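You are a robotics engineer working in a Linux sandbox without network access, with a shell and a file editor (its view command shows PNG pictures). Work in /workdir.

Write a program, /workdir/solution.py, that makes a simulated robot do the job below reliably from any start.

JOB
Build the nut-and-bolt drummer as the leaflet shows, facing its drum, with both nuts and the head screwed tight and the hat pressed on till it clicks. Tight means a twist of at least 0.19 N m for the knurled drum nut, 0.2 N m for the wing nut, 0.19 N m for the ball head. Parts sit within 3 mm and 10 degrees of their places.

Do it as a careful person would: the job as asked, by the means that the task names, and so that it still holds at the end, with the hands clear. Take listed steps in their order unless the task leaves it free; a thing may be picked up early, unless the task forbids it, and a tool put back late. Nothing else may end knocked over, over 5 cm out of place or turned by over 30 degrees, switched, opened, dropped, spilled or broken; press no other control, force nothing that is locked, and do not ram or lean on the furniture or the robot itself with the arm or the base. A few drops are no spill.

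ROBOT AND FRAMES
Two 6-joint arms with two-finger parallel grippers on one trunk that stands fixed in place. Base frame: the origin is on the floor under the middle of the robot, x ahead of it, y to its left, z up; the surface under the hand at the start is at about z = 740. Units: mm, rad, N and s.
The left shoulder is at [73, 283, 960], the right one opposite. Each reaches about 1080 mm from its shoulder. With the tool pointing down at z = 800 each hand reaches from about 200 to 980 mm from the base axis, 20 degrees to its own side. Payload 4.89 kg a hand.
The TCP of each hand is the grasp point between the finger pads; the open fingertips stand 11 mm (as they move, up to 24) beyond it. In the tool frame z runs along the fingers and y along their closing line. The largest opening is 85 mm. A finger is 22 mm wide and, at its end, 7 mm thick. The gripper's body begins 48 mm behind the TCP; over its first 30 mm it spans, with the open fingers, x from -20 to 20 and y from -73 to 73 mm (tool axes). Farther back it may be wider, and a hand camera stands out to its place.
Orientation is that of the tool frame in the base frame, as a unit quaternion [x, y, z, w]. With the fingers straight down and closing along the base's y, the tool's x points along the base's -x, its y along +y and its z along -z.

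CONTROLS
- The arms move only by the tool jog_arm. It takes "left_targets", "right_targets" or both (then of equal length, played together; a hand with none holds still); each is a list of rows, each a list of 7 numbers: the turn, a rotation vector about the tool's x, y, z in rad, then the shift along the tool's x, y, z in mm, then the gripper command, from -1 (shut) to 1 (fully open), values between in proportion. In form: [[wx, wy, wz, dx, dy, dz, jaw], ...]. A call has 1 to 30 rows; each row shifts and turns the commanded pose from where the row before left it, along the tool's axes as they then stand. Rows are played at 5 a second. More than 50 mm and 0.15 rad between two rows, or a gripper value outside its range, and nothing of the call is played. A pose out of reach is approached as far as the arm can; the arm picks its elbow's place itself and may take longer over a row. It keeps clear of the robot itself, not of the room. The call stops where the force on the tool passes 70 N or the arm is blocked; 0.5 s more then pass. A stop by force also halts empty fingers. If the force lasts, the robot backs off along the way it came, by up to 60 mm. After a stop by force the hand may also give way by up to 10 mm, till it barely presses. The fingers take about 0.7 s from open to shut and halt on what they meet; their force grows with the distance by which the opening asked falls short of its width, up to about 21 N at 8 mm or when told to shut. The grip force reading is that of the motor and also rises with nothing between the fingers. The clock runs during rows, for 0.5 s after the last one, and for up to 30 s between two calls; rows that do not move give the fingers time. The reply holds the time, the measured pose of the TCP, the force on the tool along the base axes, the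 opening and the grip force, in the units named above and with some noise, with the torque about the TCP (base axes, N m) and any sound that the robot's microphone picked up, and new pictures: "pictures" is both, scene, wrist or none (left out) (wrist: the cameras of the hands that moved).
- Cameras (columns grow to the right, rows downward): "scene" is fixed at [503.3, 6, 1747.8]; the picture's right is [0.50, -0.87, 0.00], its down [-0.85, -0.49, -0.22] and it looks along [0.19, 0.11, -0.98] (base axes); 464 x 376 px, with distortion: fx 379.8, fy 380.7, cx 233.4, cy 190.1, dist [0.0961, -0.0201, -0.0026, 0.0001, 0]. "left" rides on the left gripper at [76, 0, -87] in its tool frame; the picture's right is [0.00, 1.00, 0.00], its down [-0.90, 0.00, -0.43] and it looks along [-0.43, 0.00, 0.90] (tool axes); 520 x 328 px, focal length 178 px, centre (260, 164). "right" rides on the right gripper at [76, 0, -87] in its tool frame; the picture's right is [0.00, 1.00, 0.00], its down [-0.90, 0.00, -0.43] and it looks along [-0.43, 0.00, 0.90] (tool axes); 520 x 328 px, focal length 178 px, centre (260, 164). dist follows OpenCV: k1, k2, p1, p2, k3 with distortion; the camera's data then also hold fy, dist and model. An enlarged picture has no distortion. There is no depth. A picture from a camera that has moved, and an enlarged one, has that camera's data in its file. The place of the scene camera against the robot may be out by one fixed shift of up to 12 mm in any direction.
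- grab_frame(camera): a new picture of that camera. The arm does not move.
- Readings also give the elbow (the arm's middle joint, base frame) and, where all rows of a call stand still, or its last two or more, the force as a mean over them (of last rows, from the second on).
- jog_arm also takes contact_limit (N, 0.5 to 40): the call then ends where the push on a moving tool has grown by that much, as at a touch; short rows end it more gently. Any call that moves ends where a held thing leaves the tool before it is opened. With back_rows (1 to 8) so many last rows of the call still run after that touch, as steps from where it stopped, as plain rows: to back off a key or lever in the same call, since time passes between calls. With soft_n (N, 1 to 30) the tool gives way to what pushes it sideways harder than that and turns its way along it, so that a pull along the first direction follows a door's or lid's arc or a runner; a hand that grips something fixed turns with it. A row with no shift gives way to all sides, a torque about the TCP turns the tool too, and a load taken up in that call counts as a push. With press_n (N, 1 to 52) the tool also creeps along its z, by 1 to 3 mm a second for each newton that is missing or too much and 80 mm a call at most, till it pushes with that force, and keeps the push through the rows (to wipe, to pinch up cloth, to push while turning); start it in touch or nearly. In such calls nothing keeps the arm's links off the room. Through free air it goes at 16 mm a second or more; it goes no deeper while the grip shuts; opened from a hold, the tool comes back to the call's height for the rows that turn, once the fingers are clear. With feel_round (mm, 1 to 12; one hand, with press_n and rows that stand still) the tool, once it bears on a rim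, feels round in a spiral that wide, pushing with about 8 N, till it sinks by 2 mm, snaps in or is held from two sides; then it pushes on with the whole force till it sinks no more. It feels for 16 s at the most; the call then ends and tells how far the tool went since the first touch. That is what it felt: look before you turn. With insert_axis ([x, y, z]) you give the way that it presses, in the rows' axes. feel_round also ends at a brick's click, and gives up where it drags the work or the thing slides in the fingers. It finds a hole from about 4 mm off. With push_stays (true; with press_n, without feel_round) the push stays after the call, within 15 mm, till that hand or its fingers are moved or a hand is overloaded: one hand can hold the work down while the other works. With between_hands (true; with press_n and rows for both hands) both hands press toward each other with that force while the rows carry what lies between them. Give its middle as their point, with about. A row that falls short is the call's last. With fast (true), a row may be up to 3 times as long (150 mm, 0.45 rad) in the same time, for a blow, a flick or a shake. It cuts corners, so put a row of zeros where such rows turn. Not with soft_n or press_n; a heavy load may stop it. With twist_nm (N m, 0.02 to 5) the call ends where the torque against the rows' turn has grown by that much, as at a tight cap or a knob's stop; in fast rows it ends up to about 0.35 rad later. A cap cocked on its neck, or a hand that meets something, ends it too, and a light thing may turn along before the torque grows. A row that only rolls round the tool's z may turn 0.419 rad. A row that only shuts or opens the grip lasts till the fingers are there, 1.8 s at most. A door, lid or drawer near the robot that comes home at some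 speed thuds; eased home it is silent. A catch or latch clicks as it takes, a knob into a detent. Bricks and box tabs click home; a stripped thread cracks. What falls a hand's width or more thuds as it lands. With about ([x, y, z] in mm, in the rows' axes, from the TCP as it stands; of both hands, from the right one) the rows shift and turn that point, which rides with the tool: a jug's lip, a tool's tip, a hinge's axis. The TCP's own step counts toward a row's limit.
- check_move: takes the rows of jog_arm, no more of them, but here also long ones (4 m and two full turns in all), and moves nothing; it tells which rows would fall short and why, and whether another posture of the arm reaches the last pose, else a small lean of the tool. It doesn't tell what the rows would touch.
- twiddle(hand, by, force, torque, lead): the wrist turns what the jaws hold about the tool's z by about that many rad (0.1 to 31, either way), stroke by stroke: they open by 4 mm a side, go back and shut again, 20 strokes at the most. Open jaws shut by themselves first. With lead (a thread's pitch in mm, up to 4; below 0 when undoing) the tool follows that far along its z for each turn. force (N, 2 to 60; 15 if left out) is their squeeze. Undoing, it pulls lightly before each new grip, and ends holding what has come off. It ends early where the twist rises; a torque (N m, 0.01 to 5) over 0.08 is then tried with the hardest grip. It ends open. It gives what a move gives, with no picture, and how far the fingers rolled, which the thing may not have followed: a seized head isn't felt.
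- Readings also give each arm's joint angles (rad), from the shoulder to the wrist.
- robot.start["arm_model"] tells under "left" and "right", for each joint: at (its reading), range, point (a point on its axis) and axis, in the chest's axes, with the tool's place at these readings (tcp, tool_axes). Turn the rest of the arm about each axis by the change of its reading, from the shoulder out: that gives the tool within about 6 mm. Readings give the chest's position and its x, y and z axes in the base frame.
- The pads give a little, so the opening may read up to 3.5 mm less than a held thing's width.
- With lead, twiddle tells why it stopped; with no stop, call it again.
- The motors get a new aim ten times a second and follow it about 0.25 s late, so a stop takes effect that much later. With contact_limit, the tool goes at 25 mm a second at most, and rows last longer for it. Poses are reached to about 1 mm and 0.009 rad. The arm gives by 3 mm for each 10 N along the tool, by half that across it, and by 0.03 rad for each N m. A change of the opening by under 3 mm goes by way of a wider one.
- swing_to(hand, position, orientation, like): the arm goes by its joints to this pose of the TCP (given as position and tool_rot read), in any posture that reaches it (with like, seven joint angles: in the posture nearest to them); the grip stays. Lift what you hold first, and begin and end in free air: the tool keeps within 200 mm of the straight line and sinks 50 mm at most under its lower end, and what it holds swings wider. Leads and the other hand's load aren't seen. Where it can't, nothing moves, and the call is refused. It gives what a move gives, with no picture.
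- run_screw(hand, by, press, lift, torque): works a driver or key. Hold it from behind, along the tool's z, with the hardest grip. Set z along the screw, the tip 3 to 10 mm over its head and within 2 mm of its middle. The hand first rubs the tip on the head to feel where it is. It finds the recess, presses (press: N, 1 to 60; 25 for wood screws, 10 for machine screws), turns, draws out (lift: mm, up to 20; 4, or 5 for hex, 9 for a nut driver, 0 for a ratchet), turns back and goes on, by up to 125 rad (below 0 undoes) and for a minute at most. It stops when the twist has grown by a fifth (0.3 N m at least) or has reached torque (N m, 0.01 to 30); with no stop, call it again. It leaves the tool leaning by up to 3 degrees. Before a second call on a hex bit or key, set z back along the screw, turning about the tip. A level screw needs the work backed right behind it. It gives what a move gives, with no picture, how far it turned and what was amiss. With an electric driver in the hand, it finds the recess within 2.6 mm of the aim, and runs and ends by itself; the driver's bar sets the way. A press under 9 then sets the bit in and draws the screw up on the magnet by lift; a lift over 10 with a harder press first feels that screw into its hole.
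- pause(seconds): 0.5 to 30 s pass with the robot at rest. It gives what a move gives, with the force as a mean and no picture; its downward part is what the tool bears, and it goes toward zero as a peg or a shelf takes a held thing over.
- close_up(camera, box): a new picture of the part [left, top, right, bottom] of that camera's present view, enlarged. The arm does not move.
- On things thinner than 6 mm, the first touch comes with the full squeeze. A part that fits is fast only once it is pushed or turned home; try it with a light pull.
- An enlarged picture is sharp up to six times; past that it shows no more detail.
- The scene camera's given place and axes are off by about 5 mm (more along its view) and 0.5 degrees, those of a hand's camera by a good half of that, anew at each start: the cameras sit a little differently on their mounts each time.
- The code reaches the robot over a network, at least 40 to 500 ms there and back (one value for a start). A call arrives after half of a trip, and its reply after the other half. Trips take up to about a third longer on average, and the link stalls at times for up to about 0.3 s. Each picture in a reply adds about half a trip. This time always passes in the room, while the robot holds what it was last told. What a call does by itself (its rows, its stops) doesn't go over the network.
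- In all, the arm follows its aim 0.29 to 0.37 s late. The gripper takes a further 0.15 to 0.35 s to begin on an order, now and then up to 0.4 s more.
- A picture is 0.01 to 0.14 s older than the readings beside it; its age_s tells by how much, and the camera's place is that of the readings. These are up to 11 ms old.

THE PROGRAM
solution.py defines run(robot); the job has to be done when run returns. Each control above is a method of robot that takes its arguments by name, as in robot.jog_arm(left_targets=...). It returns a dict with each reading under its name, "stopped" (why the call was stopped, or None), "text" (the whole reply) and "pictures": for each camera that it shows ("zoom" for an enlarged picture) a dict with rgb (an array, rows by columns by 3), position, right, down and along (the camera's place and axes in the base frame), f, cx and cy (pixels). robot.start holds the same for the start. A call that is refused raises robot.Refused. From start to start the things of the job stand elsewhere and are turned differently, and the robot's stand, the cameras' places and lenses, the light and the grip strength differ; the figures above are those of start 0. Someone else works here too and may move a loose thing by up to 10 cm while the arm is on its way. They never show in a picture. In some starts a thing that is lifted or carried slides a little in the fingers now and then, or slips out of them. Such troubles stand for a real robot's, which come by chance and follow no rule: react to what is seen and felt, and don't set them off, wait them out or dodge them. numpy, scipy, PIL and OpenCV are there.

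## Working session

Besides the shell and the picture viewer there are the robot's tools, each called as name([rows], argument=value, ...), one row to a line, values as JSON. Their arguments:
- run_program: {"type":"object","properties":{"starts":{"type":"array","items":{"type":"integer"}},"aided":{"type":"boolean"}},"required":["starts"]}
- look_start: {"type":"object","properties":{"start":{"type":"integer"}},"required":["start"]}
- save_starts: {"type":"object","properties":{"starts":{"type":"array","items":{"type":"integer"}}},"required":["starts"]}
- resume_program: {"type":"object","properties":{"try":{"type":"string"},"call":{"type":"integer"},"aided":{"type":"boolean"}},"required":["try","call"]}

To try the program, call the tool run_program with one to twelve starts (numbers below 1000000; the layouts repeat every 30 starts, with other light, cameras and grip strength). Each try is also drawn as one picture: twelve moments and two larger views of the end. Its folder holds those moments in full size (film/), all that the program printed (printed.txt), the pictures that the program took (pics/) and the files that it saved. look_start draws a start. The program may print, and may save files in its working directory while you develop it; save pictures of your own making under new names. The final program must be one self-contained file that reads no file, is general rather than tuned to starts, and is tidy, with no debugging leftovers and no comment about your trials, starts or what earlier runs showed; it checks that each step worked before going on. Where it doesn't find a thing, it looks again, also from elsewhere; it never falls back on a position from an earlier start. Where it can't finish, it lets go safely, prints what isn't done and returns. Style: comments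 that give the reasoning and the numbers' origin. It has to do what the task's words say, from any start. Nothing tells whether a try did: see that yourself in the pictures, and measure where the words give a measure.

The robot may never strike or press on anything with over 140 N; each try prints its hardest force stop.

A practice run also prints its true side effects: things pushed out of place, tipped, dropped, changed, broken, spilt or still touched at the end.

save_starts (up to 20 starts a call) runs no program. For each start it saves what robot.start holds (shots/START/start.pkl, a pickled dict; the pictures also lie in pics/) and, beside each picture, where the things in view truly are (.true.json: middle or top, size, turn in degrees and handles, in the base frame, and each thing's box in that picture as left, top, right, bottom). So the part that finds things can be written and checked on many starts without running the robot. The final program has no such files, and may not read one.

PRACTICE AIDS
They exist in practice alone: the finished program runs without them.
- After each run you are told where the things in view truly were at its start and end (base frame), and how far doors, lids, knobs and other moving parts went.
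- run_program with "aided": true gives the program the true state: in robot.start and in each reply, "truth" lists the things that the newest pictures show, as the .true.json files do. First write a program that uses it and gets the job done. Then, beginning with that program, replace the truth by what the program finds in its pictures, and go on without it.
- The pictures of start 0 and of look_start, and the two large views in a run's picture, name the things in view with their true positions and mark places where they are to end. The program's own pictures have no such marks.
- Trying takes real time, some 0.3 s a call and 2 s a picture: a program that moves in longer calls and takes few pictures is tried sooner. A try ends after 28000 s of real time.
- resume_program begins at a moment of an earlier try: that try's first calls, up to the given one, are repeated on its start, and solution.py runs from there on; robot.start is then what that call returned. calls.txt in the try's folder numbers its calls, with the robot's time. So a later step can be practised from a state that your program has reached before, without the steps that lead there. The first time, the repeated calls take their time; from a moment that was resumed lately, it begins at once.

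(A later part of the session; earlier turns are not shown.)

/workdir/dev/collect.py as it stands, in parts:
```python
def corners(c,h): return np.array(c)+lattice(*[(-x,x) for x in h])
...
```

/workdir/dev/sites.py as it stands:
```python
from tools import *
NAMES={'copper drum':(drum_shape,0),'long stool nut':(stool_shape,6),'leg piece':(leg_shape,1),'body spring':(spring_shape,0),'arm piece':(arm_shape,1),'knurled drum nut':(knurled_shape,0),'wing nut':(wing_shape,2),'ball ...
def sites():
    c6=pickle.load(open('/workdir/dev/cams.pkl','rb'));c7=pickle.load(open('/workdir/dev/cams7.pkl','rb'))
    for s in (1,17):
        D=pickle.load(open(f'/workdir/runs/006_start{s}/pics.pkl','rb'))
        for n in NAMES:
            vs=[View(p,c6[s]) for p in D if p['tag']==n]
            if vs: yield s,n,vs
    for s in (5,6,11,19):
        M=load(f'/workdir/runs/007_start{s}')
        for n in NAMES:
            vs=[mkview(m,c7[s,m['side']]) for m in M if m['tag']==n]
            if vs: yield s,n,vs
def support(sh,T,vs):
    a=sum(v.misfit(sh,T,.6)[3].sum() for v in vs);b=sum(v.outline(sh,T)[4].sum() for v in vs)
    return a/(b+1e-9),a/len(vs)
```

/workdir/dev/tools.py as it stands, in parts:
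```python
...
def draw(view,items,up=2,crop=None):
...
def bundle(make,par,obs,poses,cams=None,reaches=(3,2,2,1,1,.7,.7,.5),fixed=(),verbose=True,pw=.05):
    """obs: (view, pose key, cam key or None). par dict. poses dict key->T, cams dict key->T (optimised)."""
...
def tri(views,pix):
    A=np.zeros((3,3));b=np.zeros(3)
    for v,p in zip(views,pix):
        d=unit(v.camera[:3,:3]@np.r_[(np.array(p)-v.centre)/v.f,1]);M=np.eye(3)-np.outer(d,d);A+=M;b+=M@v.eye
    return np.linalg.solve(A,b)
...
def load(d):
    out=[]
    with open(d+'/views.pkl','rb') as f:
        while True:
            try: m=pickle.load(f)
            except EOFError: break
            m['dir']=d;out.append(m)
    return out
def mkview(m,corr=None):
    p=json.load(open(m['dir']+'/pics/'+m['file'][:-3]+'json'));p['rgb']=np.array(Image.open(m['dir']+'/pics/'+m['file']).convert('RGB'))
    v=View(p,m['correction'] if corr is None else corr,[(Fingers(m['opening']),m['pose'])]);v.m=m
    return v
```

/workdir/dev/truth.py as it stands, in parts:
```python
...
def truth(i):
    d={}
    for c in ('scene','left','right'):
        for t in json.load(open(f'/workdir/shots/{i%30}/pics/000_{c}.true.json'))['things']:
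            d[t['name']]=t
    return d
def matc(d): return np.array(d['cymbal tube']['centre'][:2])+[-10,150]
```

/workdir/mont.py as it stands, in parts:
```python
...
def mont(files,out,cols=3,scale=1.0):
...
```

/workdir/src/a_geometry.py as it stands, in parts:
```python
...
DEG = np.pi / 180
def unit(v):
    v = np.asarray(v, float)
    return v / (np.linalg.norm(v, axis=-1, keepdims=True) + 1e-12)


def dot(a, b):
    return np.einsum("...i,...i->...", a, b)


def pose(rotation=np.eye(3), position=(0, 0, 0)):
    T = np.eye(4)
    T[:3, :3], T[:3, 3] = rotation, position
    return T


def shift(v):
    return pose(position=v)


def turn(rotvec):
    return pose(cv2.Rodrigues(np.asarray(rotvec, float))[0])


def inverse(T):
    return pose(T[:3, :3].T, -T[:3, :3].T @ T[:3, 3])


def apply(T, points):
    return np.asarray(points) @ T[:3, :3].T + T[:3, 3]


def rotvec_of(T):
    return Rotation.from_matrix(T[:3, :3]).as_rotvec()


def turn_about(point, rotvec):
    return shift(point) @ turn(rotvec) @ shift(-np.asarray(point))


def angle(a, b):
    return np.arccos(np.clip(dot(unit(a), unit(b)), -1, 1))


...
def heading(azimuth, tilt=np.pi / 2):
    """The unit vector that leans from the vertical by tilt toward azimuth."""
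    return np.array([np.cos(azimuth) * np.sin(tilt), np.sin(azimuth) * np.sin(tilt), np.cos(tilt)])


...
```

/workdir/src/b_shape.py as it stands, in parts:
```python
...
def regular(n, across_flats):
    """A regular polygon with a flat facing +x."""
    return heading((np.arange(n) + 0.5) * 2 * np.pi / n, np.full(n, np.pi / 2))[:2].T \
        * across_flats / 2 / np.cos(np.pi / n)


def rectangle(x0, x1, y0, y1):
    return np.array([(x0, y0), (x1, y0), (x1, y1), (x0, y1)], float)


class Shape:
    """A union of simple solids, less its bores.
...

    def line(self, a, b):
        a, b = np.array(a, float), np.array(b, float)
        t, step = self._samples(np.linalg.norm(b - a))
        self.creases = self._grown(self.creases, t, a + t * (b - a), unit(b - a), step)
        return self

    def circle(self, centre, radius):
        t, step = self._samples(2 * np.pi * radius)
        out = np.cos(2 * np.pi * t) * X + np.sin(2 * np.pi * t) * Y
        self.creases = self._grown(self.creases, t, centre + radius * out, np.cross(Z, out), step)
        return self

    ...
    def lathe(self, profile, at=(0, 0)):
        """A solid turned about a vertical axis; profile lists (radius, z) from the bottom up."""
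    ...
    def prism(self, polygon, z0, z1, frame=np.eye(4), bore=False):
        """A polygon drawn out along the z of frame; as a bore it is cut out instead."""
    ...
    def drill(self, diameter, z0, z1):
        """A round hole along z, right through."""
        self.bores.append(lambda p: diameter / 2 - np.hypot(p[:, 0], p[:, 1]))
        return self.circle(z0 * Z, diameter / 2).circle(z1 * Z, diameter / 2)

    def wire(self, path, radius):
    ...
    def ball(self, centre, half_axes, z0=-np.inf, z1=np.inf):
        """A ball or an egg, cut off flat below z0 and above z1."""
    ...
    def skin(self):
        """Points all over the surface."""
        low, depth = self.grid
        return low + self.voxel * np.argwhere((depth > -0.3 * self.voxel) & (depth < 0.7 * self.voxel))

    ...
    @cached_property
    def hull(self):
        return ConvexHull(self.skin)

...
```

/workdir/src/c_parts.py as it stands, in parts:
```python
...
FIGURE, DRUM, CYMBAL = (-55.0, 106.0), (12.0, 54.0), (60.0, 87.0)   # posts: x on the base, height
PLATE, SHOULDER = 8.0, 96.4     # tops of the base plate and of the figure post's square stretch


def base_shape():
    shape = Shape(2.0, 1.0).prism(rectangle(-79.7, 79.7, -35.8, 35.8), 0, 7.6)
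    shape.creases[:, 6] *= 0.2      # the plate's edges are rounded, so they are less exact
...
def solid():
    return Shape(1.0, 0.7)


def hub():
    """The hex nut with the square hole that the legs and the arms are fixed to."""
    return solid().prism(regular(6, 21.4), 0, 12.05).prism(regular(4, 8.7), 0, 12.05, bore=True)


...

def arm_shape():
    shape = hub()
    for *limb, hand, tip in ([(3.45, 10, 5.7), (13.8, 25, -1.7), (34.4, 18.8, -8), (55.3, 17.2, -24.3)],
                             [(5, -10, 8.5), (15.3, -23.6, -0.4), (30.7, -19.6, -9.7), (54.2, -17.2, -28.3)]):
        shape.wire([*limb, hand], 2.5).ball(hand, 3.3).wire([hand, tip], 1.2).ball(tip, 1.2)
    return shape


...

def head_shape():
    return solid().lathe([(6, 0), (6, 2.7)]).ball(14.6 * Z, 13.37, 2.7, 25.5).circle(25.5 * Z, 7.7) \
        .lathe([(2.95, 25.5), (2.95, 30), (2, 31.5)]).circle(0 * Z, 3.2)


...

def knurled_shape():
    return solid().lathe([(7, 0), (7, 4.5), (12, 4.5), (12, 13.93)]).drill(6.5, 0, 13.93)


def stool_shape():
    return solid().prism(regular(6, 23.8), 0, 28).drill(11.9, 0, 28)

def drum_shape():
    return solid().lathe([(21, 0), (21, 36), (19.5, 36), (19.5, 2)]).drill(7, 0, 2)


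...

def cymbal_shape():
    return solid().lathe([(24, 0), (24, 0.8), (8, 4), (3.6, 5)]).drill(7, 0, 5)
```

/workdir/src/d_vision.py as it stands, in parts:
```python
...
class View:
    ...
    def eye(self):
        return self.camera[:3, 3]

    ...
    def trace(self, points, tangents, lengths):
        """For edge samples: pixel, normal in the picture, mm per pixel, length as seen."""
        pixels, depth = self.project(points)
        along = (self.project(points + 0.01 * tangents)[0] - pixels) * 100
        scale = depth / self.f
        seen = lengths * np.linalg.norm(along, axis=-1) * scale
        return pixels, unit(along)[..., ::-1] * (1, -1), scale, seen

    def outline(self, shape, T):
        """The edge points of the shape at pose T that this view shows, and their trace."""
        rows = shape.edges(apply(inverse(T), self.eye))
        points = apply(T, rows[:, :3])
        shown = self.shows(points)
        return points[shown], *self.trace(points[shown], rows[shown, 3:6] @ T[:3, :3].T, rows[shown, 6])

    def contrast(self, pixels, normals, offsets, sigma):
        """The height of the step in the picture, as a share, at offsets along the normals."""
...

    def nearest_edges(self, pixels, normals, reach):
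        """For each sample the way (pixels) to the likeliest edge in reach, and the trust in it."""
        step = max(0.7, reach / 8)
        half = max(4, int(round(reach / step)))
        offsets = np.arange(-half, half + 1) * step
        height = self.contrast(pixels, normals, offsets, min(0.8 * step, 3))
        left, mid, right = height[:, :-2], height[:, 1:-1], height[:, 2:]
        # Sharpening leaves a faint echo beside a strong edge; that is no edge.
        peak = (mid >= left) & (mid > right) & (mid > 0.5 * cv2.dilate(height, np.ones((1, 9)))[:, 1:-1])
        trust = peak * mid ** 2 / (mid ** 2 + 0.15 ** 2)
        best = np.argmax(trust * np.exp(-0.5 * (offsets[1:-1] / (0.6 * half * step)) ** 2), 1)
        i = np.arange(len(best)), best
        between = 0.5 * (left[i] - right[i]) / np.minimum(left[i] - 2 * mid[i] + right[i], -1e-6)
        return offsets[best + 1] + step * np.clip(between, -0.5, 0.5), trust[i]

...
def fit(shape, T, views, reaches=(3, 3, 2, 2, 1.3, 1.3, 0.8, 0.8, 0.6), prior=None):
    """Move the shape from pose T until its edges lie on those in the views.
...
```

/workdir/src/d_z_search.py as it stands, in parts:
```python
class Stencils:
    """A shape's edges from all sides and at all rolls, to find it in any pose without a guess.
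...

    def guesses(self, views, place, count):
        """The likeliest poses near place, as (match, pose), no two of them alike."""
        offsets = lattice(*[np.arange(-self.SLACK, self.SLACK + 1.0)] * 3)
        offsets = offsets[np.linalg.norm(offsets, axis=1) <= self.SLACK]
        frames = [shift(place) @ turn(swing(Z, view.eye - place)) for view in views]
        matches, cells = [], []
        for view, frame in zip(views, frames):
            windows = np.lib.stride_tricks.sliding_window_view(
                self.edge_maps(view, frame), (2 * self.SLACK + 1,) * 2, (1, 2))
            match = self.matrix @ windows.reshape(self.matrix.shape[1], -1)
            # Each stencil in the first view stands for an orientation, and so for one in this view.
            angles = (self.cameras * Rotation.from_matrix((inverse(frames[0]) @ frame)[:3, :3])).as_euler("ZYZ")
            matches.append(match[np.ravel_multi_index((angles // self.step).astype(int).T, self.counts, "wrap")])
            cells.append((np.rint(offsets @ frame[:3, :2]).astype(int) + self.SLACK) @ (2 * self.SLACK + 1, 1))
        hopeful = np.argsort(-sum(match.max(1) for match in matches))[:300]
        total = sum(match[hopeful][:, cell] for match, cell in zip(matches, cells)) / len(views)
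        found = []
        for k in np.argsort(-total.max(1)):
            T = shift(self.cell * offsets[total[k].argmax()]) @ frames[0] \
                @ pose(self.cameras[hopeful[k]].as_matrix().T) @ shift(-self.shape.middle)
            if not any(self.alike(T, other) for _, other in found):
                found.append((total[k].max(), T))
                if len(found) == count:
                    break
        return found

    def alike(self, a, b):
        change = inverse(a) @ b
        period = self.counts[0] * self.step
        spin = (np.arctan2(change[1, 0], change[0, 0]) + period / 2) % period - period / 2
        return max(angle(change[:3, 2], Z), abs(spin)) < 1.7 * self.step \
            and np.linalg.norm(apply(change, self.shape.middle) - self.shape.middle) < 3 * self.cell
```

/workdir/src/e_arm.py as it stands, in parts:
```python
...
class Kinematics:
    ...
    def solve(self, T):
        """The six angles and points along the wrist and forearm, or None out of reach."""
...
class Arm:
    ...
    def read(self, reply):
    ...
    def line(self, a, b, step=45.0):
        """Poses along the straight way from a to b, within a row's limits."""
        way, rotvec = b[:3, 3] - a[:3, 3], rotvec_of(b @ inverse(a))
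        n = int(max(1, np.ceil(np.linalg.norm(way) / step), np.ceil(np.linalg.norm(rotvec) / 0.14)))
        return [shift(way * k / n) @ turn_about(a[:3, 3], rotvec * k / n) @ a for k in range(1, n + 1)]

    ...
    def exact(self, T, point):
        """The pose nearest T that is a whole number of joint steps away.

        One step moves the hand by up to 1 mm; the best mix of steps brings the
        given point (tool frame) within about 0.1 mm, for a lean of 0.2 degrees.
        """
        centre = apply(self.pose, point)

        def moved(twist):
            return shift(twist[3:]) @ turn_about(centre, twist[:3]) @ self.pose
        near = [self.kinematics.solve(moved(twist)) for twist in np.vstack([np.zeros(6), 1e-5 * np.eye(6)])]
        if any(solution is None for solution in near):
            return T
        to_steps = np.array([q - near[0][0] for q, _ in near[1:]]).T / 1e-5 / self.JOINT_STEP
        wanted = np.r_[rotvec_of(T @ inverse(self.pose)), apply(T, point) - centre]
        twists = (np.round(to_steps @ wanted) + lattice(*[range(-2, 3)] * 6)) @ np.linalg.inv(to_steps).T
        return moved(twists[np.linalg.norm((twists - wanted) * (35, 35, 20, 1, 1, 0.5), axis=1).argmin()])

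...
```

View /tmp/a.png

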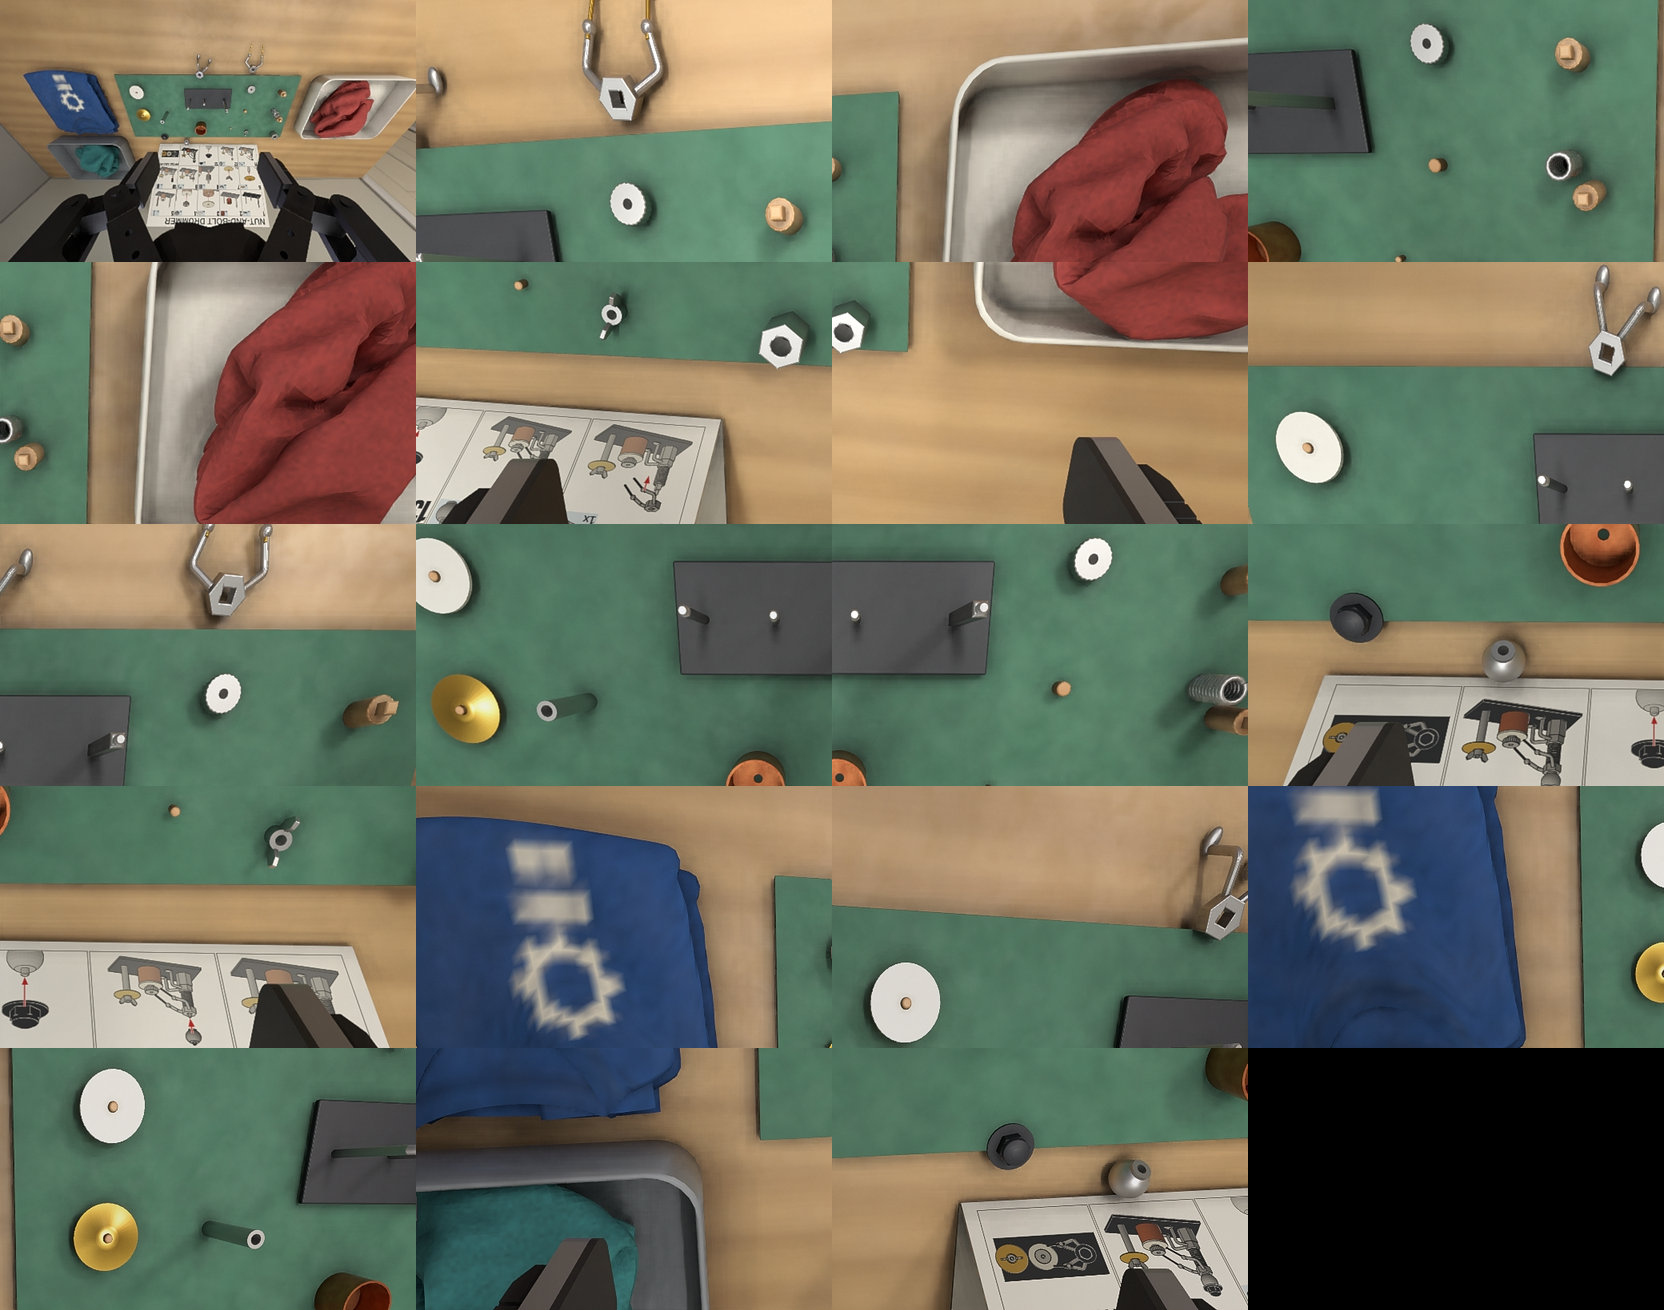

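```bash
cd /workdir/dev && cat > m3.py <<'EOF'
from sites import *
c7=pickle.load(open('cams7.pkl','rb'));out=[];P=pickle.load(open('poses.pkl','rb'))
for s,n,vs in sites():
    if 'knurl' in n and s in(6,19):
        v=vs[1];a=np.arange(720)*np.pi/360;o=heading(a,np.pi/2+0*a).T;T=P[s,n]
        px,nr,sc,_=v.trace(apply(T,12*o+13.9*Z),np.cross(Z,o)@T[:3,:3].T,1+0*a);w,t=v.nearest_edges(px,nr,4);F=abs(np.fft.rfft(w*sc))/360
        print([(int(k),round(F[k],3)) for k in np.argsort(-F)[:4]])
def mat(hx,hy,ox,oy,x1,y1,r1,h1,t1,sq,x2,y2,h2,t2,x3,y3,r3,h3,x4,y4,r4,h4):
    s=Shape(4.,2.).prism(rectangle(ox-hx,ox+hx,oy-hy,oy+hy),-11,0);s.creases[:,6]*=.2;s.spacing=1.
    for x,y,h,t in((x1,y1,h1,t1),(x2,y2,h2,t2)): s.lathe([(r1,0),(r1,h)],(x,y)).prism(regular(4,sq)+(x,y),h,t)
    for x,y,r,h in((x3,y3,r3,h3),(x4,y4,r4,h4)): s.lathe([(r,0),(r,h)],(x,y))
    return s
obs=[];poses={};ov=[]
for s in (5,6,11,19):
    M=load(f'/workdir/runs/007_start{s}');poses[s]=shift([*matc(truth(s)),752.2])
    obs+=[(mkview(m,c7[s,m['side']]),s,None) for m in M if m['side']=='left' and not m['tag'].startswith(('over','cal'))]
    ov+=[(mkview(m,c7[s,m['side']]),s,None) for m in M if m['tag'].startswith(('over','tile'))]
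v=[o[0] for o in ov if o[1]==6];m=poses[6][:3,3]
f=lambda x,y:((x%416)/.8,(y%262)/.8)
print(tri([v[3],v[8]],[f(1569,51),f(386,709)])-m,tri([v[3],v[10]],[f(1587,197),f(1246,722)])-m,tri([v[3],v[10]],[f(1436,165),f(1063,689)])-m,tri([v[5],v[12]],[f(519,285),f(174,811)])-m)
par=dict(hx=122.5,hy=300,ox=0,oy=0,x1=-70,y1=240,r1=10,h1=30,t1=38,sq=7.5,x2=15,y2=240,h2=34,t2=42,x3=-10,y3=135,r3=5,h3=12,x4=60,y4=85,r4=3,h4=8)
for k,a,b in((1,(3,1569,51),(8,386,709)),(2,(3,1587,197),(10,1246,722)),(3,(3,1436,165),(10,1063,689)),(4,(5,519,285),(12,174,811))):
    p=tri([v[a[0]],v[b[0]]],[f(*a[1:]),f(*b[1:])])-m;par['x%d'%k],par['y%d'%k]=map(float,p[:2])
    if k<3: par['t%d'%k]=float(p[2]);par['h%d'%k]=float(p[2])-7
    else: par['h%d'%k]=float(p[2])
bundle(mat,par,obs,poses,reaches=(4,3,2,2,1,1,.7),fixed=list(poses))
def leaf(w,h,t): return Shape(5.,3.).prism(rectangle(0,h,-w,w),-t,0)
lp={s:shift([*(matc(truth(s))+(162,0)),743])@turn(-Y*50*DEG) for s in poses}
for s in lp:
    L=[t for n,t in truth(s).items() if 'leaf' in n];print(s,L,matc(truth(s)))
pl=dict(w=220,h=345,t=3)
bundle(leaf,pl,[o for o in ov if o[0].f<200],lp,reaches=(40,40,30,30,20,20,10,10,8),fixed=['t'])
bundle(leaf,pl,ov,lp,reaches=(8,8,5,5,3,3,2,2),fixed=['t'],pw=.005)
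for s in lp: print(lp[s][:3,3]-poses[s][:3,3])
sh=mat(**par);lf=leaf(**pl)
mont([draw(v[i],[(sh,poses[6]),(lf,lp[6])],up=1.6) for i in(0,3,8,5)],'/tmp/a.png',2,1)
EOF
python3 m3.py
```

```text
[(0, np.float64(0.41)), (2, np.float64(0.164)), (1, np.float64(0.108)), (24, np.float64(0.087))]
[(0, np.float64(0.177)), (24, np.float64(0.135)), (1, np.float64(0.128)), (2, np.float64(0.104))]
[-70.16 246.71  29.81] [ 19.99 256.33  32.1 ] [  0.12 135.93   9.81] [75.24 90.33  5.82]
rms 0.248 w 2337 {'hx': 122.26, 'hy': 299.81, 'ox': -0.03, 'oy': -0.11, 'x1': -69.91, 'y1': 245.06, 'r1': 8.9, 'h1': 25.99, 't1': 35.68, 'sq': 7.64, 'x2': 20.12, 'y2': 255.2, 'h2': 27.26, 't2': 33.61, 'x3': 0.18, 'y3': 134.85, 'r3': 4.87, 'h3': 11.3, 'x4': 75.1, 'y4': 90.02, 'r4': 2.67, 'h4': 7.37}
5 [] [740. -20.]
6 [] [740.  30.]
11 [] [740.  30.]
19 [] [690.  30.]
rms 0.929 w 17 {'w': 212.57, 'h': 345.0, 't': 3}
 pose 5 [899.02  17.99 755.59] tilt 62.0 yaw 0.5
 pose 6 [908.25  34.23 742.86] tilt 60.6 yaw -0.8
 pose 11 [923.63  42.47 739.84] tilt 70.7 yaw -14.2
 pose 19 [850.96  30.13 744.32] tilt 58.8 yaw 1.0
rms 0.652 w 759 {'w': 210.09, 'h': 345.0, 't': 3}
 pose 5 [903.74  15.69 751.07] tilt 38.1 yaw 2.4
 pose 6 [901.58  34.85 749.28] tilt 58.6 yaw -0.9
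 pose 11 [920.2   40.22 741.41] tilt 60.3 yaw -11.3
 pose 19 [846.63  29.72 749.39] tilt 57.0 yaw -0.1
[163.74  35.69  -1.13]
[161.58   4.85  -2.92]
[180.2   10.22 -10.79]
[156.63  -0.28  -2.81]
```

View /tmp/a.png

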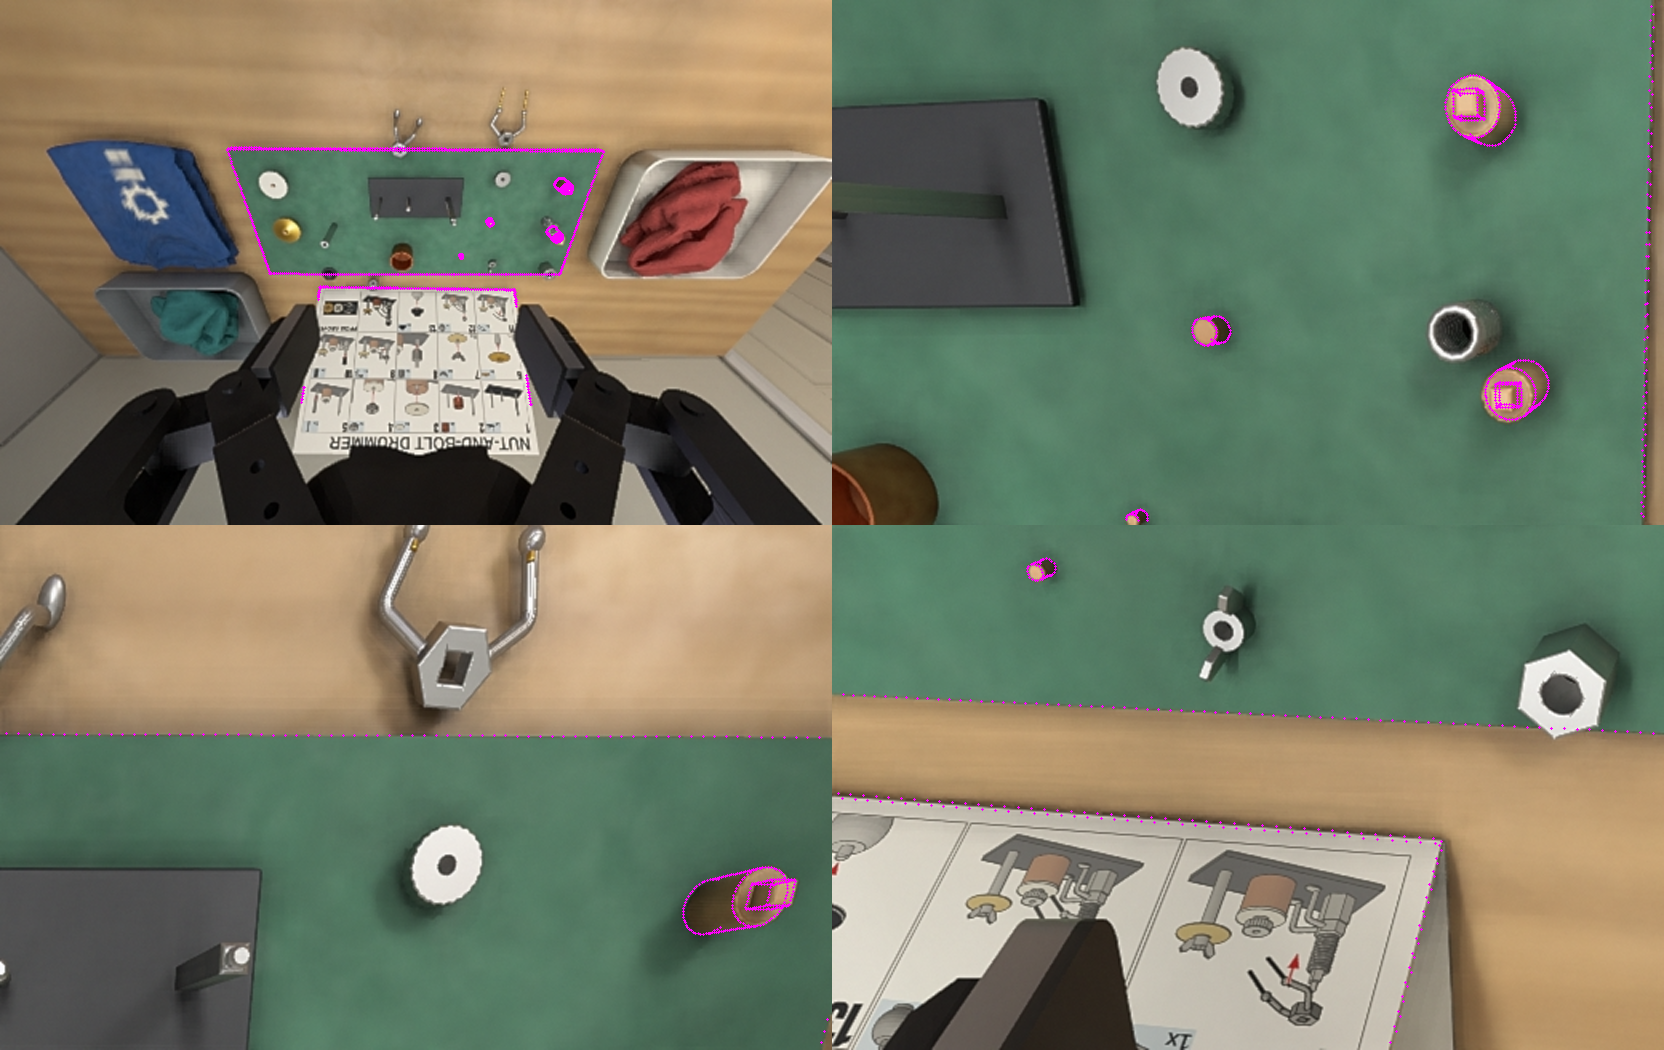

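```bash
cd /workdir && python3 - <<'EOF'
import re
s=open('src/c_parts.py').read()
def rep(name,body):
    global s
    s,n=re.subn(r'def %s\(\):.*?(?=\n\n\ndef |\Z)'%name,lambda m:body,s,flags=re.S);assert n==1,name
rep('arm_shape','''def arm_shape():
    shape = hub()
    for *limb, hand, tip in ([(1.9, 10, 6.9), (13.9, 24.2, -2.9), (32.8, 19.2, -8.2), (56, 17.7, -26.1)],
                             [(1.9, -10, 6.9), (12.1, -23.8, -3.2), (31.6, -19, -11), (55.1, -16.1, -29.1)]):
        shape.wire([*limb, hand], 2.26).ball(hand, 3.8).wire([hand, tip], 1.15)
    return shape''')
rep('head_shape','''def head_shape():
    return solid().lathe([(6.93, 0), (6.93, 6)]).circle(3.05 * Z, 6.93).circle(0 * Z, 3.15) \\
        .ball(14.55 * Z, 13.43, 0, 25.5).circle(25.5 * Z, 7.77).lathe([(2.95, 22), (2.95, 30.8), (2.2, 31.4)])''')
rep('knurled_shape','''def knurled_shape():
    shape = solid().lathe([(7.1, 0), (7.1, 5), (12.1, 5), (12.1, 13.93)]).drill(6.45, 0, 13.93)
    for ridge in regular(24, 24.3):
        shape.line((*ridge, 5), (*ridge, 13.93))
    return shape''')
rep('drum_shape','''def drum_shape():
    return solid().lathe([(20.96, 0), (20.96, 35.9), (19.3, 35.9), (19.3, 3)]).drill(7, 0, 3)''')
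rep('cymbal_shape','''def cymbal_shape():
    return solid().lathe([(24, 0), (24, 0.9), (8, 3.4), (5.5, 4.7)]).drill(7, 3.4, 4.7)


def mat_shape():
    """The mat, from the middle of its top, with its fixed wooden pegs."""
    shape = Shape(4.0, 2.0).prism(rectangle(-MAT[0] / 2, MAT[0] / 2, -MAT[1] / 2, MAT[1] / 2), -MAT[2], 0)
    for x, y, radius, height in PEGS:
        shape.lathe([(radius, 0), (radius, height)], (x, y))
    return shape


def leaflet_shape():
    """An A3 board that leans back, from the table under the middle of its lower edge."""
    return Shape(6.0, 4.0).prism(rectangle(0, 297, -210, 210), -4, 0, shift(4 * Z) @ turn(-Y * 60 * DEG))
''')
s=s.replace("square stretch\n","square stretch\nMAT = (245.0, 600.0, 11.0)\nPEGS = [(-70, 245, 9, 36), (20, 255, 9, 38), (0, 135, 5, 12), (75, 90, 3, 8),   # x, y, radius, height\n        (-70, -235, 7, 12), (15, -235, 7, 14)]\n")
open('src/c_parts.py','w').write(s)
EOF
cat > dev/t_id.py <<'EOF'
from sites import *
ST={n:Stencils(f(),k) for n,(f,k) in NAMES.items()}
rng=np.random.default_rng(0);out=[]
for i,(s,n,vs) in enumerate(sites()):
    if i%2!=int(sys.argv[1]): continue
    vs=vs[:3];tr=truth(s)[n];c=np.array(tr['centre'])+rng.normal(0,3,3);m=matc(truth(s))
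    for n2,st in ST.items():
        for k,(mt,T) in enumerate(st.guesses(vs,c,8 if n2==n else 2)):
            T=fit(st.shape,T,vs,(2.5,2,1.5,1.2,1,1,.7,.6));sh=st.shape
            H=apply(T,sh.hull.points[sh.hull.vertices]);g=(H[:,2]-np.where((abs(H[:,:2]-m)<(122.5,300)).all(1),752,741)).min()
            out.append(dict(s=s,n=n,n2=n2,k=k,m=mt,T=T,sup=support(sh,T,vs),gap=g,d=np.linalg.norm(apply(T,sh.middle)-tr['centre']),dt=angle(T[:3,2],Z)/DEG-tr['tilt']))
pickle.dump(out,open('id%s.pkl'%sys.argv[1],'wb'))
EOF
cd dev; time (python3 t_id.py 0 & python3 t_id.py 1; wait)
cat > t_id2.py <<'EOF'
from sites import *
O=pickle.load(open('id0.pkl','rb'))+pickle.load(open('id1.pkl','rb'))
for n in NAMES:
    good=[];
    for s in sorted({o['s'] for o in O if o['n']==n}):
        b=max((o for o in O if o['n']==o['n2']==n and o['s']==s and o['gap']>-2.5),key=lambda o:o['sup'][0]-.02*max(0,o['gap']-2))
        good.append('%d:%.2f/%.2f k%d%s'%(s,b['m'],b['sup'][0],b['k'],'' if b['d']<2.6 and abs(b['dt'])<4 else '(%.0f,%.0f)'%(b['d'],b['dt'])))
    bad=sorted((o for o in O if o['n2']==n!=o['n'] and -2.5<o['gap']<3),key=lambda o:-o['sup'][0])[:3]
    print(n,*good,'| bad',*['%s %.2f/%.2f'%(o['n'][:8],o['m'],o['sup'][0]) for o in bad])
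EOF
python3 t_id2.py
```

```text
copper drum 5:0.50/0.36 k0 6:0.57/0.62 k0 19:0.38/0.54 k0 | bad arm piec 0.22/0.12 ball hea 0.21/0.10 body spr 0.18/0.10
long stool nut 1:0.49/0.50 k1 5:0.48/0.39 k0 6:0.43/0.48 k0(1,180) 17:0.39/0.39 k1 19:0.42/0.36 k1 | bad body spr 0.26/0.16 ball hea 0.24/0.12 ball hea 0.24/0.12
leg piece 1:0.45/0.50 k0 5:0.37/0.26 k0(3,2) 6:0.37/0.41 k0 11:0.26/0.14 k5(21,115) 17:0.43/0.51 k0 19:0.23/0.06 k5(37,43) | bad arm piec 0.26/0.18 copper d 0.24/0.15 arm piec 0.25/0.15
real	1m33.045s
user	2m54.479s
sys	0m6.464s
Traceback (most recent call last):
  File "/workdir/dev/t_id2.py", line 6, in <module>
    b=max((o for o in O if o['n']==o['n2']==n and o['s']==s and o['gap']>-2.5),key=lambda o:o['sup'][0]-.02*max(0,o['gap']-2))
ValueError: max() iterable argument is empty
```

```bash
cd /workdir/dev; cat > t_id2.py <<'EOF'
from sites import *
O=pickle.load(open('id0.pkl','rb'))+pickle.load(open('id1.pkl','rb'))
SH={n:NAMES[n][0]() for n in NAMES};MC={s:matc(truth(s)) for s in {o['s'] for o in O}}
for o in O:
    sh=SH[o['n2']];H=apply(o['T'],sh.hull.points[sh.hull.vertices]);m=MC[o['s']]
    g=[(H[:,2]-np.where((abs(H[:,:2]-m)<np.add((122.5,300),e)).all(1),751.5,740.5)).min() for e in(-2,2)]
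    o['off']=max(-g[0]-2,g[1]-2,0);o['sc']=o['sup'][0]*(1-min(.4,.1*o['off']))
for n in NAMES:
    good=[];
    for s in sorted({o['s'] for o in O if o['n']==n}):
        b=max((o for o in O if o['n']==o['n2']==n and o['s']==s),key=lambda o:o['sc'])
        dt=b['dt'] if n.split()[-1] not in('skin','tube','spring') and 'stool' not in n else min(abs(b['dt']),abs(180-b['dt']-2*truth(s)[n]['tilt']))
        good.append('%d:%.2f/%.2f k%d%s'%(s,b['m'],b['sc'],b['k'],'' if b['d']<2.6 and abs(dt)<4 else '(%.0f,%.0f)'%(b['d'],dt)))
    bad=sorted((o for o in O if o['n2']==n!=o['n']),key=lambda o:-o['sc'])[:3]
    print(n,*good,'| bad',*['%s %.2f/%.2f'%(o['n'][:8],o['m'],o['sc']) for o in bad])
EOF
python3 t_id2.py
```

```text
copper drum 5:0.50/0.36 k0 6:0.57/0.62 k0 19:0.38/0.54 k0 | bad wing nut 0.18/0.21 wing nut 0.26/0.20 wing nut 0.23/0.19
long stool nut 1:0.49/0.50 k1 5:0.48/0.39 k0 6:0.43/0.48 k0 17:0.39/0.39 k1 19:0.42/0.36 k1 | bad ball hea 0.22/0.16 ball hea 0.22/0.14 body spr 0.23/0.14
leg piece 1:0.45/0.50 k0 5:0.37/0.26 k0(3,2) 6:0.37/0.41 k0 11:0.36/0.15 k0(2,-4) 17:0.43/0.51 k0 19:0.31/0.17 k0(0,6) | bad arm piec 0.26/0.17 arm piec 0.25/0.15 copper d 0.24/0.15
body spring 1:0.46/0.36 k0 5:0.39/0.18 k3(4,6) 6:0.44/0.27 k0 11:0.40/0.23 k1(9,5) 17:0.40/0.31 k1 19:0.45/0.39 k2(2,5) | bad long sto 0.27/0.15 leg piec 0.20/0.12 knurled  0.28/0.12
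arm piece 1:0.37/0.19 k4(4,9) 5:0.40/0.22 k1(3,108) 6:0.44/0.25 k0(3,0) 11:0.42/0.27 k0(1,-4) 17:0.37/0.21 k1(6,6) 19:0.44/0.29 k0 | bad body spr 0.23/0.11 body spr 0.29/0.11 hat 0.32/0.10
knurled drum nut 1:0.29/0.34 k7 5:0.37/0.26 k0 6:0.30/0.35 k7 11:0.32/0.33 k5 17:0.28/0.33 k6 19:0.35/0.39 k1 | bad body spr 0.32/0.18 body spr 0.31/0.18 long sto 0.22/0.17
wing nut 1:0.44/0.47 k0 5:0.37/0.40 k0 6:0.40/0.39 k0(2,4) 11:0.43/0.41 k0 17:0.39/0.45 k0 19:0.41/0.43 k0 | bad hat 0.28/0.24 hat 0.27/0.20 arm piec 0.25/0.19
ball head 1:0.42/0.53 k0 5:0.45/0.44 k0 6:0.39/0.44 k0 11:0.30/0.42 k0 19:0.46/0.50 k0 | bad arm piec 0.23/0.19 body spr 0.34/0.19 body spr 0.33/0.19
hat 1:0.51/0.60 k0 5:0.52/0.52 k0 6:0.44/0.44 k4 11:0.52/0.43 k2 17:0.49/0.57 k0 19:0.49/0.49 k2 | bad arm piec 0.28/0.21 arm piec 0.27/0.19 wing nut 0.24/0.19
cymbal 5:0.61/0.30 k0 6:0.61/0.28 k1 19:0.57/0.35 k1 | bad wing nut 0.36/0.28 wing nut 0.35/0.24 body spr 0.43/0.23
drum skin 5:0.62/0.33 k1 6:0.53/0.29 k1 19:0.61/0.35 k0 | bad wing nut 0.28/0.28 long sto 0.37/0.27 wing nut 0.27/0.27
cymbal tube 5:0.39/0.59 k1 6:0.38/0.41 k0 19:0.34/0.55 k0 | bad knurled  0.37/0.28 knurled  0.36/0.28 knurled  0.32/0.28
```

```bash
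cd /workdir && python3 - <<'EOF'
s=open('src/d_vision.py').read()
a=s.index('    def nearest_edges')
s=s[:a]+'''    def peaks(self, pixels, normals, offsets, sigma):
        """The step heights along the normals, and the trust that an edge lies at each offset."""
        height = self.contrast(pixels, normals, offsets, sigma)
        # Sharpening leaves a faint echo beside a strong edge; that is no edge.
        peak = (height >= cv2.dilate(height, np.ones((1, 3)))) & (height > 0.5 * cv2.dilate(height, np.ones((1, 9))))
        peak[:, [0, -1]] = False
        return height, peak * height ** 2 / (height ** 2 + np.float32(0.15 ** 2))

    def nearest_edges(self, pixels, normals, reach):
        """For each sample the way (pixels) to the likeliest edge in reach, and the trust in it."""
        step = max(0.7, reach / 8)
        half = max(4, int(round(reach / step)))
        offsets = np.arange(-half, half + 1) * step
        height, trust = self.peaks(pixels, normals, offsets, min(0.8 * step, 3))
        best = np.argmax(trust * np.exp(-0.5 * (offsets / (0.6 * half * step)) ** 2), 1).clip(1)
        row = np.arange(len(best))
        left, mid, right = (height[row, best + k] for k in (-1, 0, 1))
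        between = 0.5 * (left - right) / np.minimum(left - 2 * mid + right, -1e-6)
        return offsets[best] + step * np.clip(between, -0.5, 0.5), trust[row, best]

    def across(self, pixels, normals):
        """The directions in space that move edge points along their normals in the picture."""
        return np.c_[normals, -dot(normals, pixels - self.centre) / self.f] @ self.camera[:3, :3].T

    def misfit(self, shape, T, reach):
        """Edge points, the direction and way (mm) each should move, its length and its trust."""
        points, pixels, normals, scale, seen = self.outline(shape, T)
        if not len(points):
            return points, points, seen, seen, seen
        reach = max(reach, 2.5 * scale.mean())
        way, trust = self.nearest_edges(pixels, normals, reach / scale.mean())
        way = way * scale
        return points, self.across(pixels, normals), way, seen, trust / (1 + (way / (0.3 * reach)) ** 2)


def support(shape, T, views):
    """The share of the shape's edges that the views bear out: over 0.3 if right, 0.1 by chance."""
    seen, trust = np.hstack([view.misfit(shape, T, 0.8)[3:] for view in views])
    return seen @ trust / (seen.sum() + 10)


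def moved(T, centre, twist):
    """The pose T after a turn about centre and a shift."""
    return shift(twist[3:]) @ turn_about(centre, twist[:3]) @ T


def fit(shape, T, views, reaches=(1.2, 0.9, 0.7, 0.6), prior=None):
    """Move the shape from pose T until its edges lie on the nearest ones in the views.

    Each round looks for edges within its reach (mm). A prior (pose, 6 x 6
    stiffness for turn and shift of the middle) pulls toward that pose.
    """
    damping = np.diag([0.3 * shape.radius ** 2] * 3 + [1.0] * 3) * 0.3
    for reach in reaches:
        middle = apply(T, shape.middle)
        A, b = damping.copy(), np.zeros(6)
        for view in views:
            points, across, way, seen, trust = view.misfit(shape, T, reach)
            J = np.c_[np.cross(points - middle, across), across]
            A += J.T * (seen * trust) @ J
            b += J.T * (seen * trust) @ way
        if prior is not None:
            wanted, stiffness = prior
            A += stiffness
            b += stiffness @ np.r_[rotvec_of(wanted @ inverse(T)), apply(wanted, shape.middle) - middle]
        T = moved(T, middle, np.linalg.solve(A, b))
    return T


def shake(shape, T, views, reach):
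    """Find the best pose within about reach mm of T by random trials that narrow down.

    Gleams and shadows run beside the true edges, and fit() alone would cling to them.
    """
    middle, step = apply(T, shape.middle), 0.08 * reach
    offsets = np.arange(-25, 26) * step
    rates, trusts = [], []
    for view in views:
        points, pixels, normals, scale, seen = view.outline(shape, T)
        if len(points):
            across = view.across(pixels, normals) * (scale.mean() / scale)[:, None]
            rates.append(np.c_[np.cross(points - middle, across), across])
            trusts.append(view.peaks(pixels, normals, offsets / scale.mean(), 0.6 * step / scale.mean())[1]
                          * seen[:, None].astype(np.float32))
    if not rates:
        return T
    rates, trusts = np.vstack(rates), np.vstack(trusts)
    every = len(rates) // 500 + 1
    rates, trusts = rates[::every], trusts[::every]
    # Trials are drawn so that the edges move about equally far whichever way the pose does.
    stiff = rates.T @ rates / len(rates) + 0.03 * np.diag([0.3 * shape.radius ** 2] * 3 + [1.0] * 3)
    spread = np.linalg.inv(np.linalg.cholesky(stiff))
    random, best = np.random.default_rng(0), np.zeros((1, 6))
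    starts = np.arange(len(rates), dtype=np.int32) * len(offsets)
    for size in 0.3 * reach * 0.72 ** np.arange(8):
        smooth = cv2.GaussianBlur(trusts, (0, 1), max(0.9, 0.6 * size / step))
        trials = np.vstack([best, random.choice(best, 300) + size * random.normal(size=(300, 6)) @ spread])
        cells = ((trials / step).astype(np.float32) @ rates.T.astype(np.float32) + 25.5).clip(0, 50)
        best = trials[np.argsort(-smooth.take(starts + cells.astype(np.int32)).sum(1))[:8]]
    return moved(T, middle, best[0])
'''
open('src/d_vision.py','w').write(s)
s=open('src/d_z_search.py').read()
s=s.replace('''place, count):
        """The likeliest poses near place, as (match, pose), no two of them alike."""''','''place, floors, count):
        """The likeliest poses near place, as (match, pose), no two of them alike.

        floors are the lowest and the highest level that the shape could rest on there.
        """''')
s=s.replace('''        found = []
        for k in np.argsort(-total.max(1)):
            T = shift(self.cell * offsets[total[k].argmax()]) @ frames[0] \\
                @ pose(self.cameras[hopeful[k]].as_matrix().T) @ shift(-self.shape.middle)
''','''        turns = frames[0][:3, :3] @ self.cameras[hopeful].inv().as_matrix()
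        lowest = (turns[:, 2] @ (self.shape.corners - self.shape.middle).T).min(1)[:, None] \\
            + place[2] + self.cell * offsets[:, 2]
        total -= 0.025 * (abs(lowest - lowest.clip(*floors)) - 1 - self.cell).clip(0, 4)
        found = []
        for k in np.argsort(-total.max(1)):
            T = pose(turns[k], place + self.cell * offsets[total[k].argmax()]) @ shift(-self.shape.middle)
''')
open('src/d_z_search.py','w').write(s)
s=open('src/b_shape.py').read()
s=s.replace('''    def hull(self):
        return ConvexHull(self.skin)''','''    def corners(self):
        """The corners of the convex hull."""
        return self.skin[ConvexHull(self.skin).vertices]''')
s=s.replace('''    def line(self, a, b):''','''    def line(self, a, b, weight=1.0):''').replace("a + t * (b - a), unit(b - a), step)\n        return self","a + t * (b - a), unit(b - a), weight * step)\n        return self")
open('src/b_shape.py','w').write(s)
s=open('src/c_parts.py').read()
s=s.replace("shape.line((*ridge, 5), (*ridge, 13.93))","shape.line((*ridge, 5), (*ridge, 13.93), 0.4)   # they only show where they catch the light")
s=s.replace("return solid().lathe([(24, 0), (24, 0.9), (8, 3.4), (5.5, 4.7)]).drill(7, 3.4, 4.7)","return solid().lathe([(24, 0.5), (8, 3.4), (5.5, 4.7)]).drill(7, 3.7, 4.7)")
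open('src/c_parts.py','w').write(s)
s=open('src/e_arm.py').read()
s=s.replace('''        centre = apply(self.pose, point)

        def moved(twist):
            return shift(twist[3:]) @ turn_about(centre, twist[:3]) @ self.pose
        near = [self.kinematics.solve(moved(twist)) for twist in np.vstack([np.zeros(6), 1e-5 * np.eye(6)])]''','''        centre = apply(self.pose, point)
        near = [self.kinematics.solve(moved(self.pose, centre, twist))
                for twist in np.vstack([np.zeros(6), 1e-5 * np.eye(6)])]''')
s=s.replace('''        return moved(twists[np.linalg.norm((twists - wanted) * (35, 35, 20, 1, 1, 0.5), axis=1).argmin()])''','''        miss = np.linalg.norm((twists - wanted) * (35, 35, 20, 1, 1, 0.5), axis=1)
        return moved(self.pose, centre, twists[miss.argmin()])''')
open('src/e_arm.py','w').write(s)
s=open('dev/sites.py').read();open('dev/sites.py','w').write(s[:s.index('def support')])
EOF
cat > dev/t_id.py <<'EOF'
from sites import *
cv2.setNumThreads(1)
ST={n:Stencils(f(),k) for n,(f,k) in NAMES.items()}
rng=np.random.default_rng(0);out=[]
for i,(s,n,vs) in enumerate(sites()):
    if i%2!=int(sys.argv[1]): continue
    vs=vs[:3];tr=truth(s)[n];c=np.array(tr['centre'])+rng.normal(0,3,3);m=matc(truth(s))
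    fl=[751.5 if (abs(c[:2]-m)<np.add((122.5,300),e)).all() else 740.5 for e in(-30,30)]
    for n2,st in ST.items():
        if len(sys.argv)>2 and n2!=n: continue
        for k,(mt,T) in enumerate(st.guesses(vs,c,fl,8 if n2==n else 2)):
            sh=st.shape;T=shake(sh,T,vs,1.5*st.cell);T=shake(sh,T,vs,1.5);T=fit(sh,T,vs)
            out.append(dict(s=s,n=n,n2=n2,k=k,m=mt,T=T,sup=[support(sh,T,vs)],d=np.linalg.norm(apply(T,sh.middle)-tr['centre']),dt=angle(T[:3,2],Z)/DEG-tr['tilt']))
pickle.dump(out,open('id%s.pkl'%sys.argv[1],'wb'))
EOF
cd dev; sed -i 's/sh.hull.points\[sh.hull.vertices\]/sh.corners/' t_id2.py; time (python3 t_id.py 0 & python3 t_id.py 1; wait); python3 t_id2.py
```

```text
copper drum 5:0.50/0.68 k0 6:0.57/0.69 k0 19:0.38/0.63 k0 | bad wing nut 0.17/0.32 hat 0.24/0.32 wing nut 0.20/0.26
long stool nut 1:0.33/0.55 k2 5:0.30/0.44 k6 6:0.43/0.53 k0 17:0.39/0.45 k1 19:0.35/0.43 k2 | bad ball hea 0.22/0.29 body spr 0.23/0.28 body spr 0.23/0.26
leg piece 1:0.34/0.55 k3 5:0.31/0.40 k1 6:0.28/0.51 k6 11:0.36/0.43 k0 17:0.33/0.56 k1 19:0.31/0.37 k0 | bad arm piec 0.24/0.27 arm piec 0.25/0.23 arm piec 0.27/0.21
body spring 1:0.46/0.44 k0 5:0.38/0.32 k1 6:0.43/0.41 k1 11:0.40/0.29 k1(8,1) 17:0.41/0.48 k0 19:0.46/0.40 k0(7,5) | bad wing nut 0.20/0.26 long sto 0.27/0.25 wing nut 0.22/0.25
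arm piece 1:0.45/0.48 k0 5:0.36/0.38 k2 6:0.44/0.41 k0 11:0.39/0.40 k2 17:0.36/0.48 k2 19:0.36/0.42 k4 | bad leg piec 0.23/0.27 ball hea 0.31/0.19 body spr 0.23/0.16
knurled drum nut 1:0.32/0.43 k2 5:0.35/0.32 k0 6:0.36/0.43 k1 11:0.46/0.42 k0 17:0.34/0.42 k1 19:0.42/0.47 k0 | bad body spr 0.28/0.24 leg piec 0.18/0.24 body spr 0.29/0.23
wing nut 1:0.32/0.54 k2 5:0.30/0.44 k4 6:0.29/0.56 k4 11:0.32/0.47 k5 17:0.33/0.49 k2 19:0.41/0.51 k0 | bad hat 0.28/0.29 body spr 0.23/0.27 body spr 0.25/0.25
ball head 1:0.42/0.56 k0 5:0.45/0.49 k0 6:0.39/0.48 k0 11:0.24/0.44 k6 19:0.35/0.54 k3 | bad body spr 0.28/0.29 body spr 0.33/0.26 arm piec 0.23/0.26
hat 1:0.51/0.65 k0 5:0.52/0.58 k0 6:0.49/0.46 k2 11:0.37/0.51 k7 17:0.49/0.61 k0 19:0.45/0.54 k1 | bad leg piec 0.26/0.29 body spr 0.37/0.25 arm piec 0.26/0.24
cymbal 5:0.51/0.38 k1 6:0.47/0.34 k3 19:0.42/0.39 k4 | bad wing nut 0.37/0.44 wing nut 0.38/0.43 leg piec 0.43/0.39
drum skin 5:0.49/0.37 k4 6:0.41/0.36 k6(1,29) 19:0.53/0.39 k2 | bad leg piec 0.40/0.43 leg piec 0.40/0.42 wing nut 0.31/0.36
cymbal tube 5:0.40/0.62 k0 6:0.36/0.48 k1(3,0) 19:0.33/0.57 k1 | bad knurled  0.32/0.35 knurled  0.33/0.34 body spr 0.28/0.33
real	1m21.016s
user	2m32.489s
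sys	0m6.821s
```

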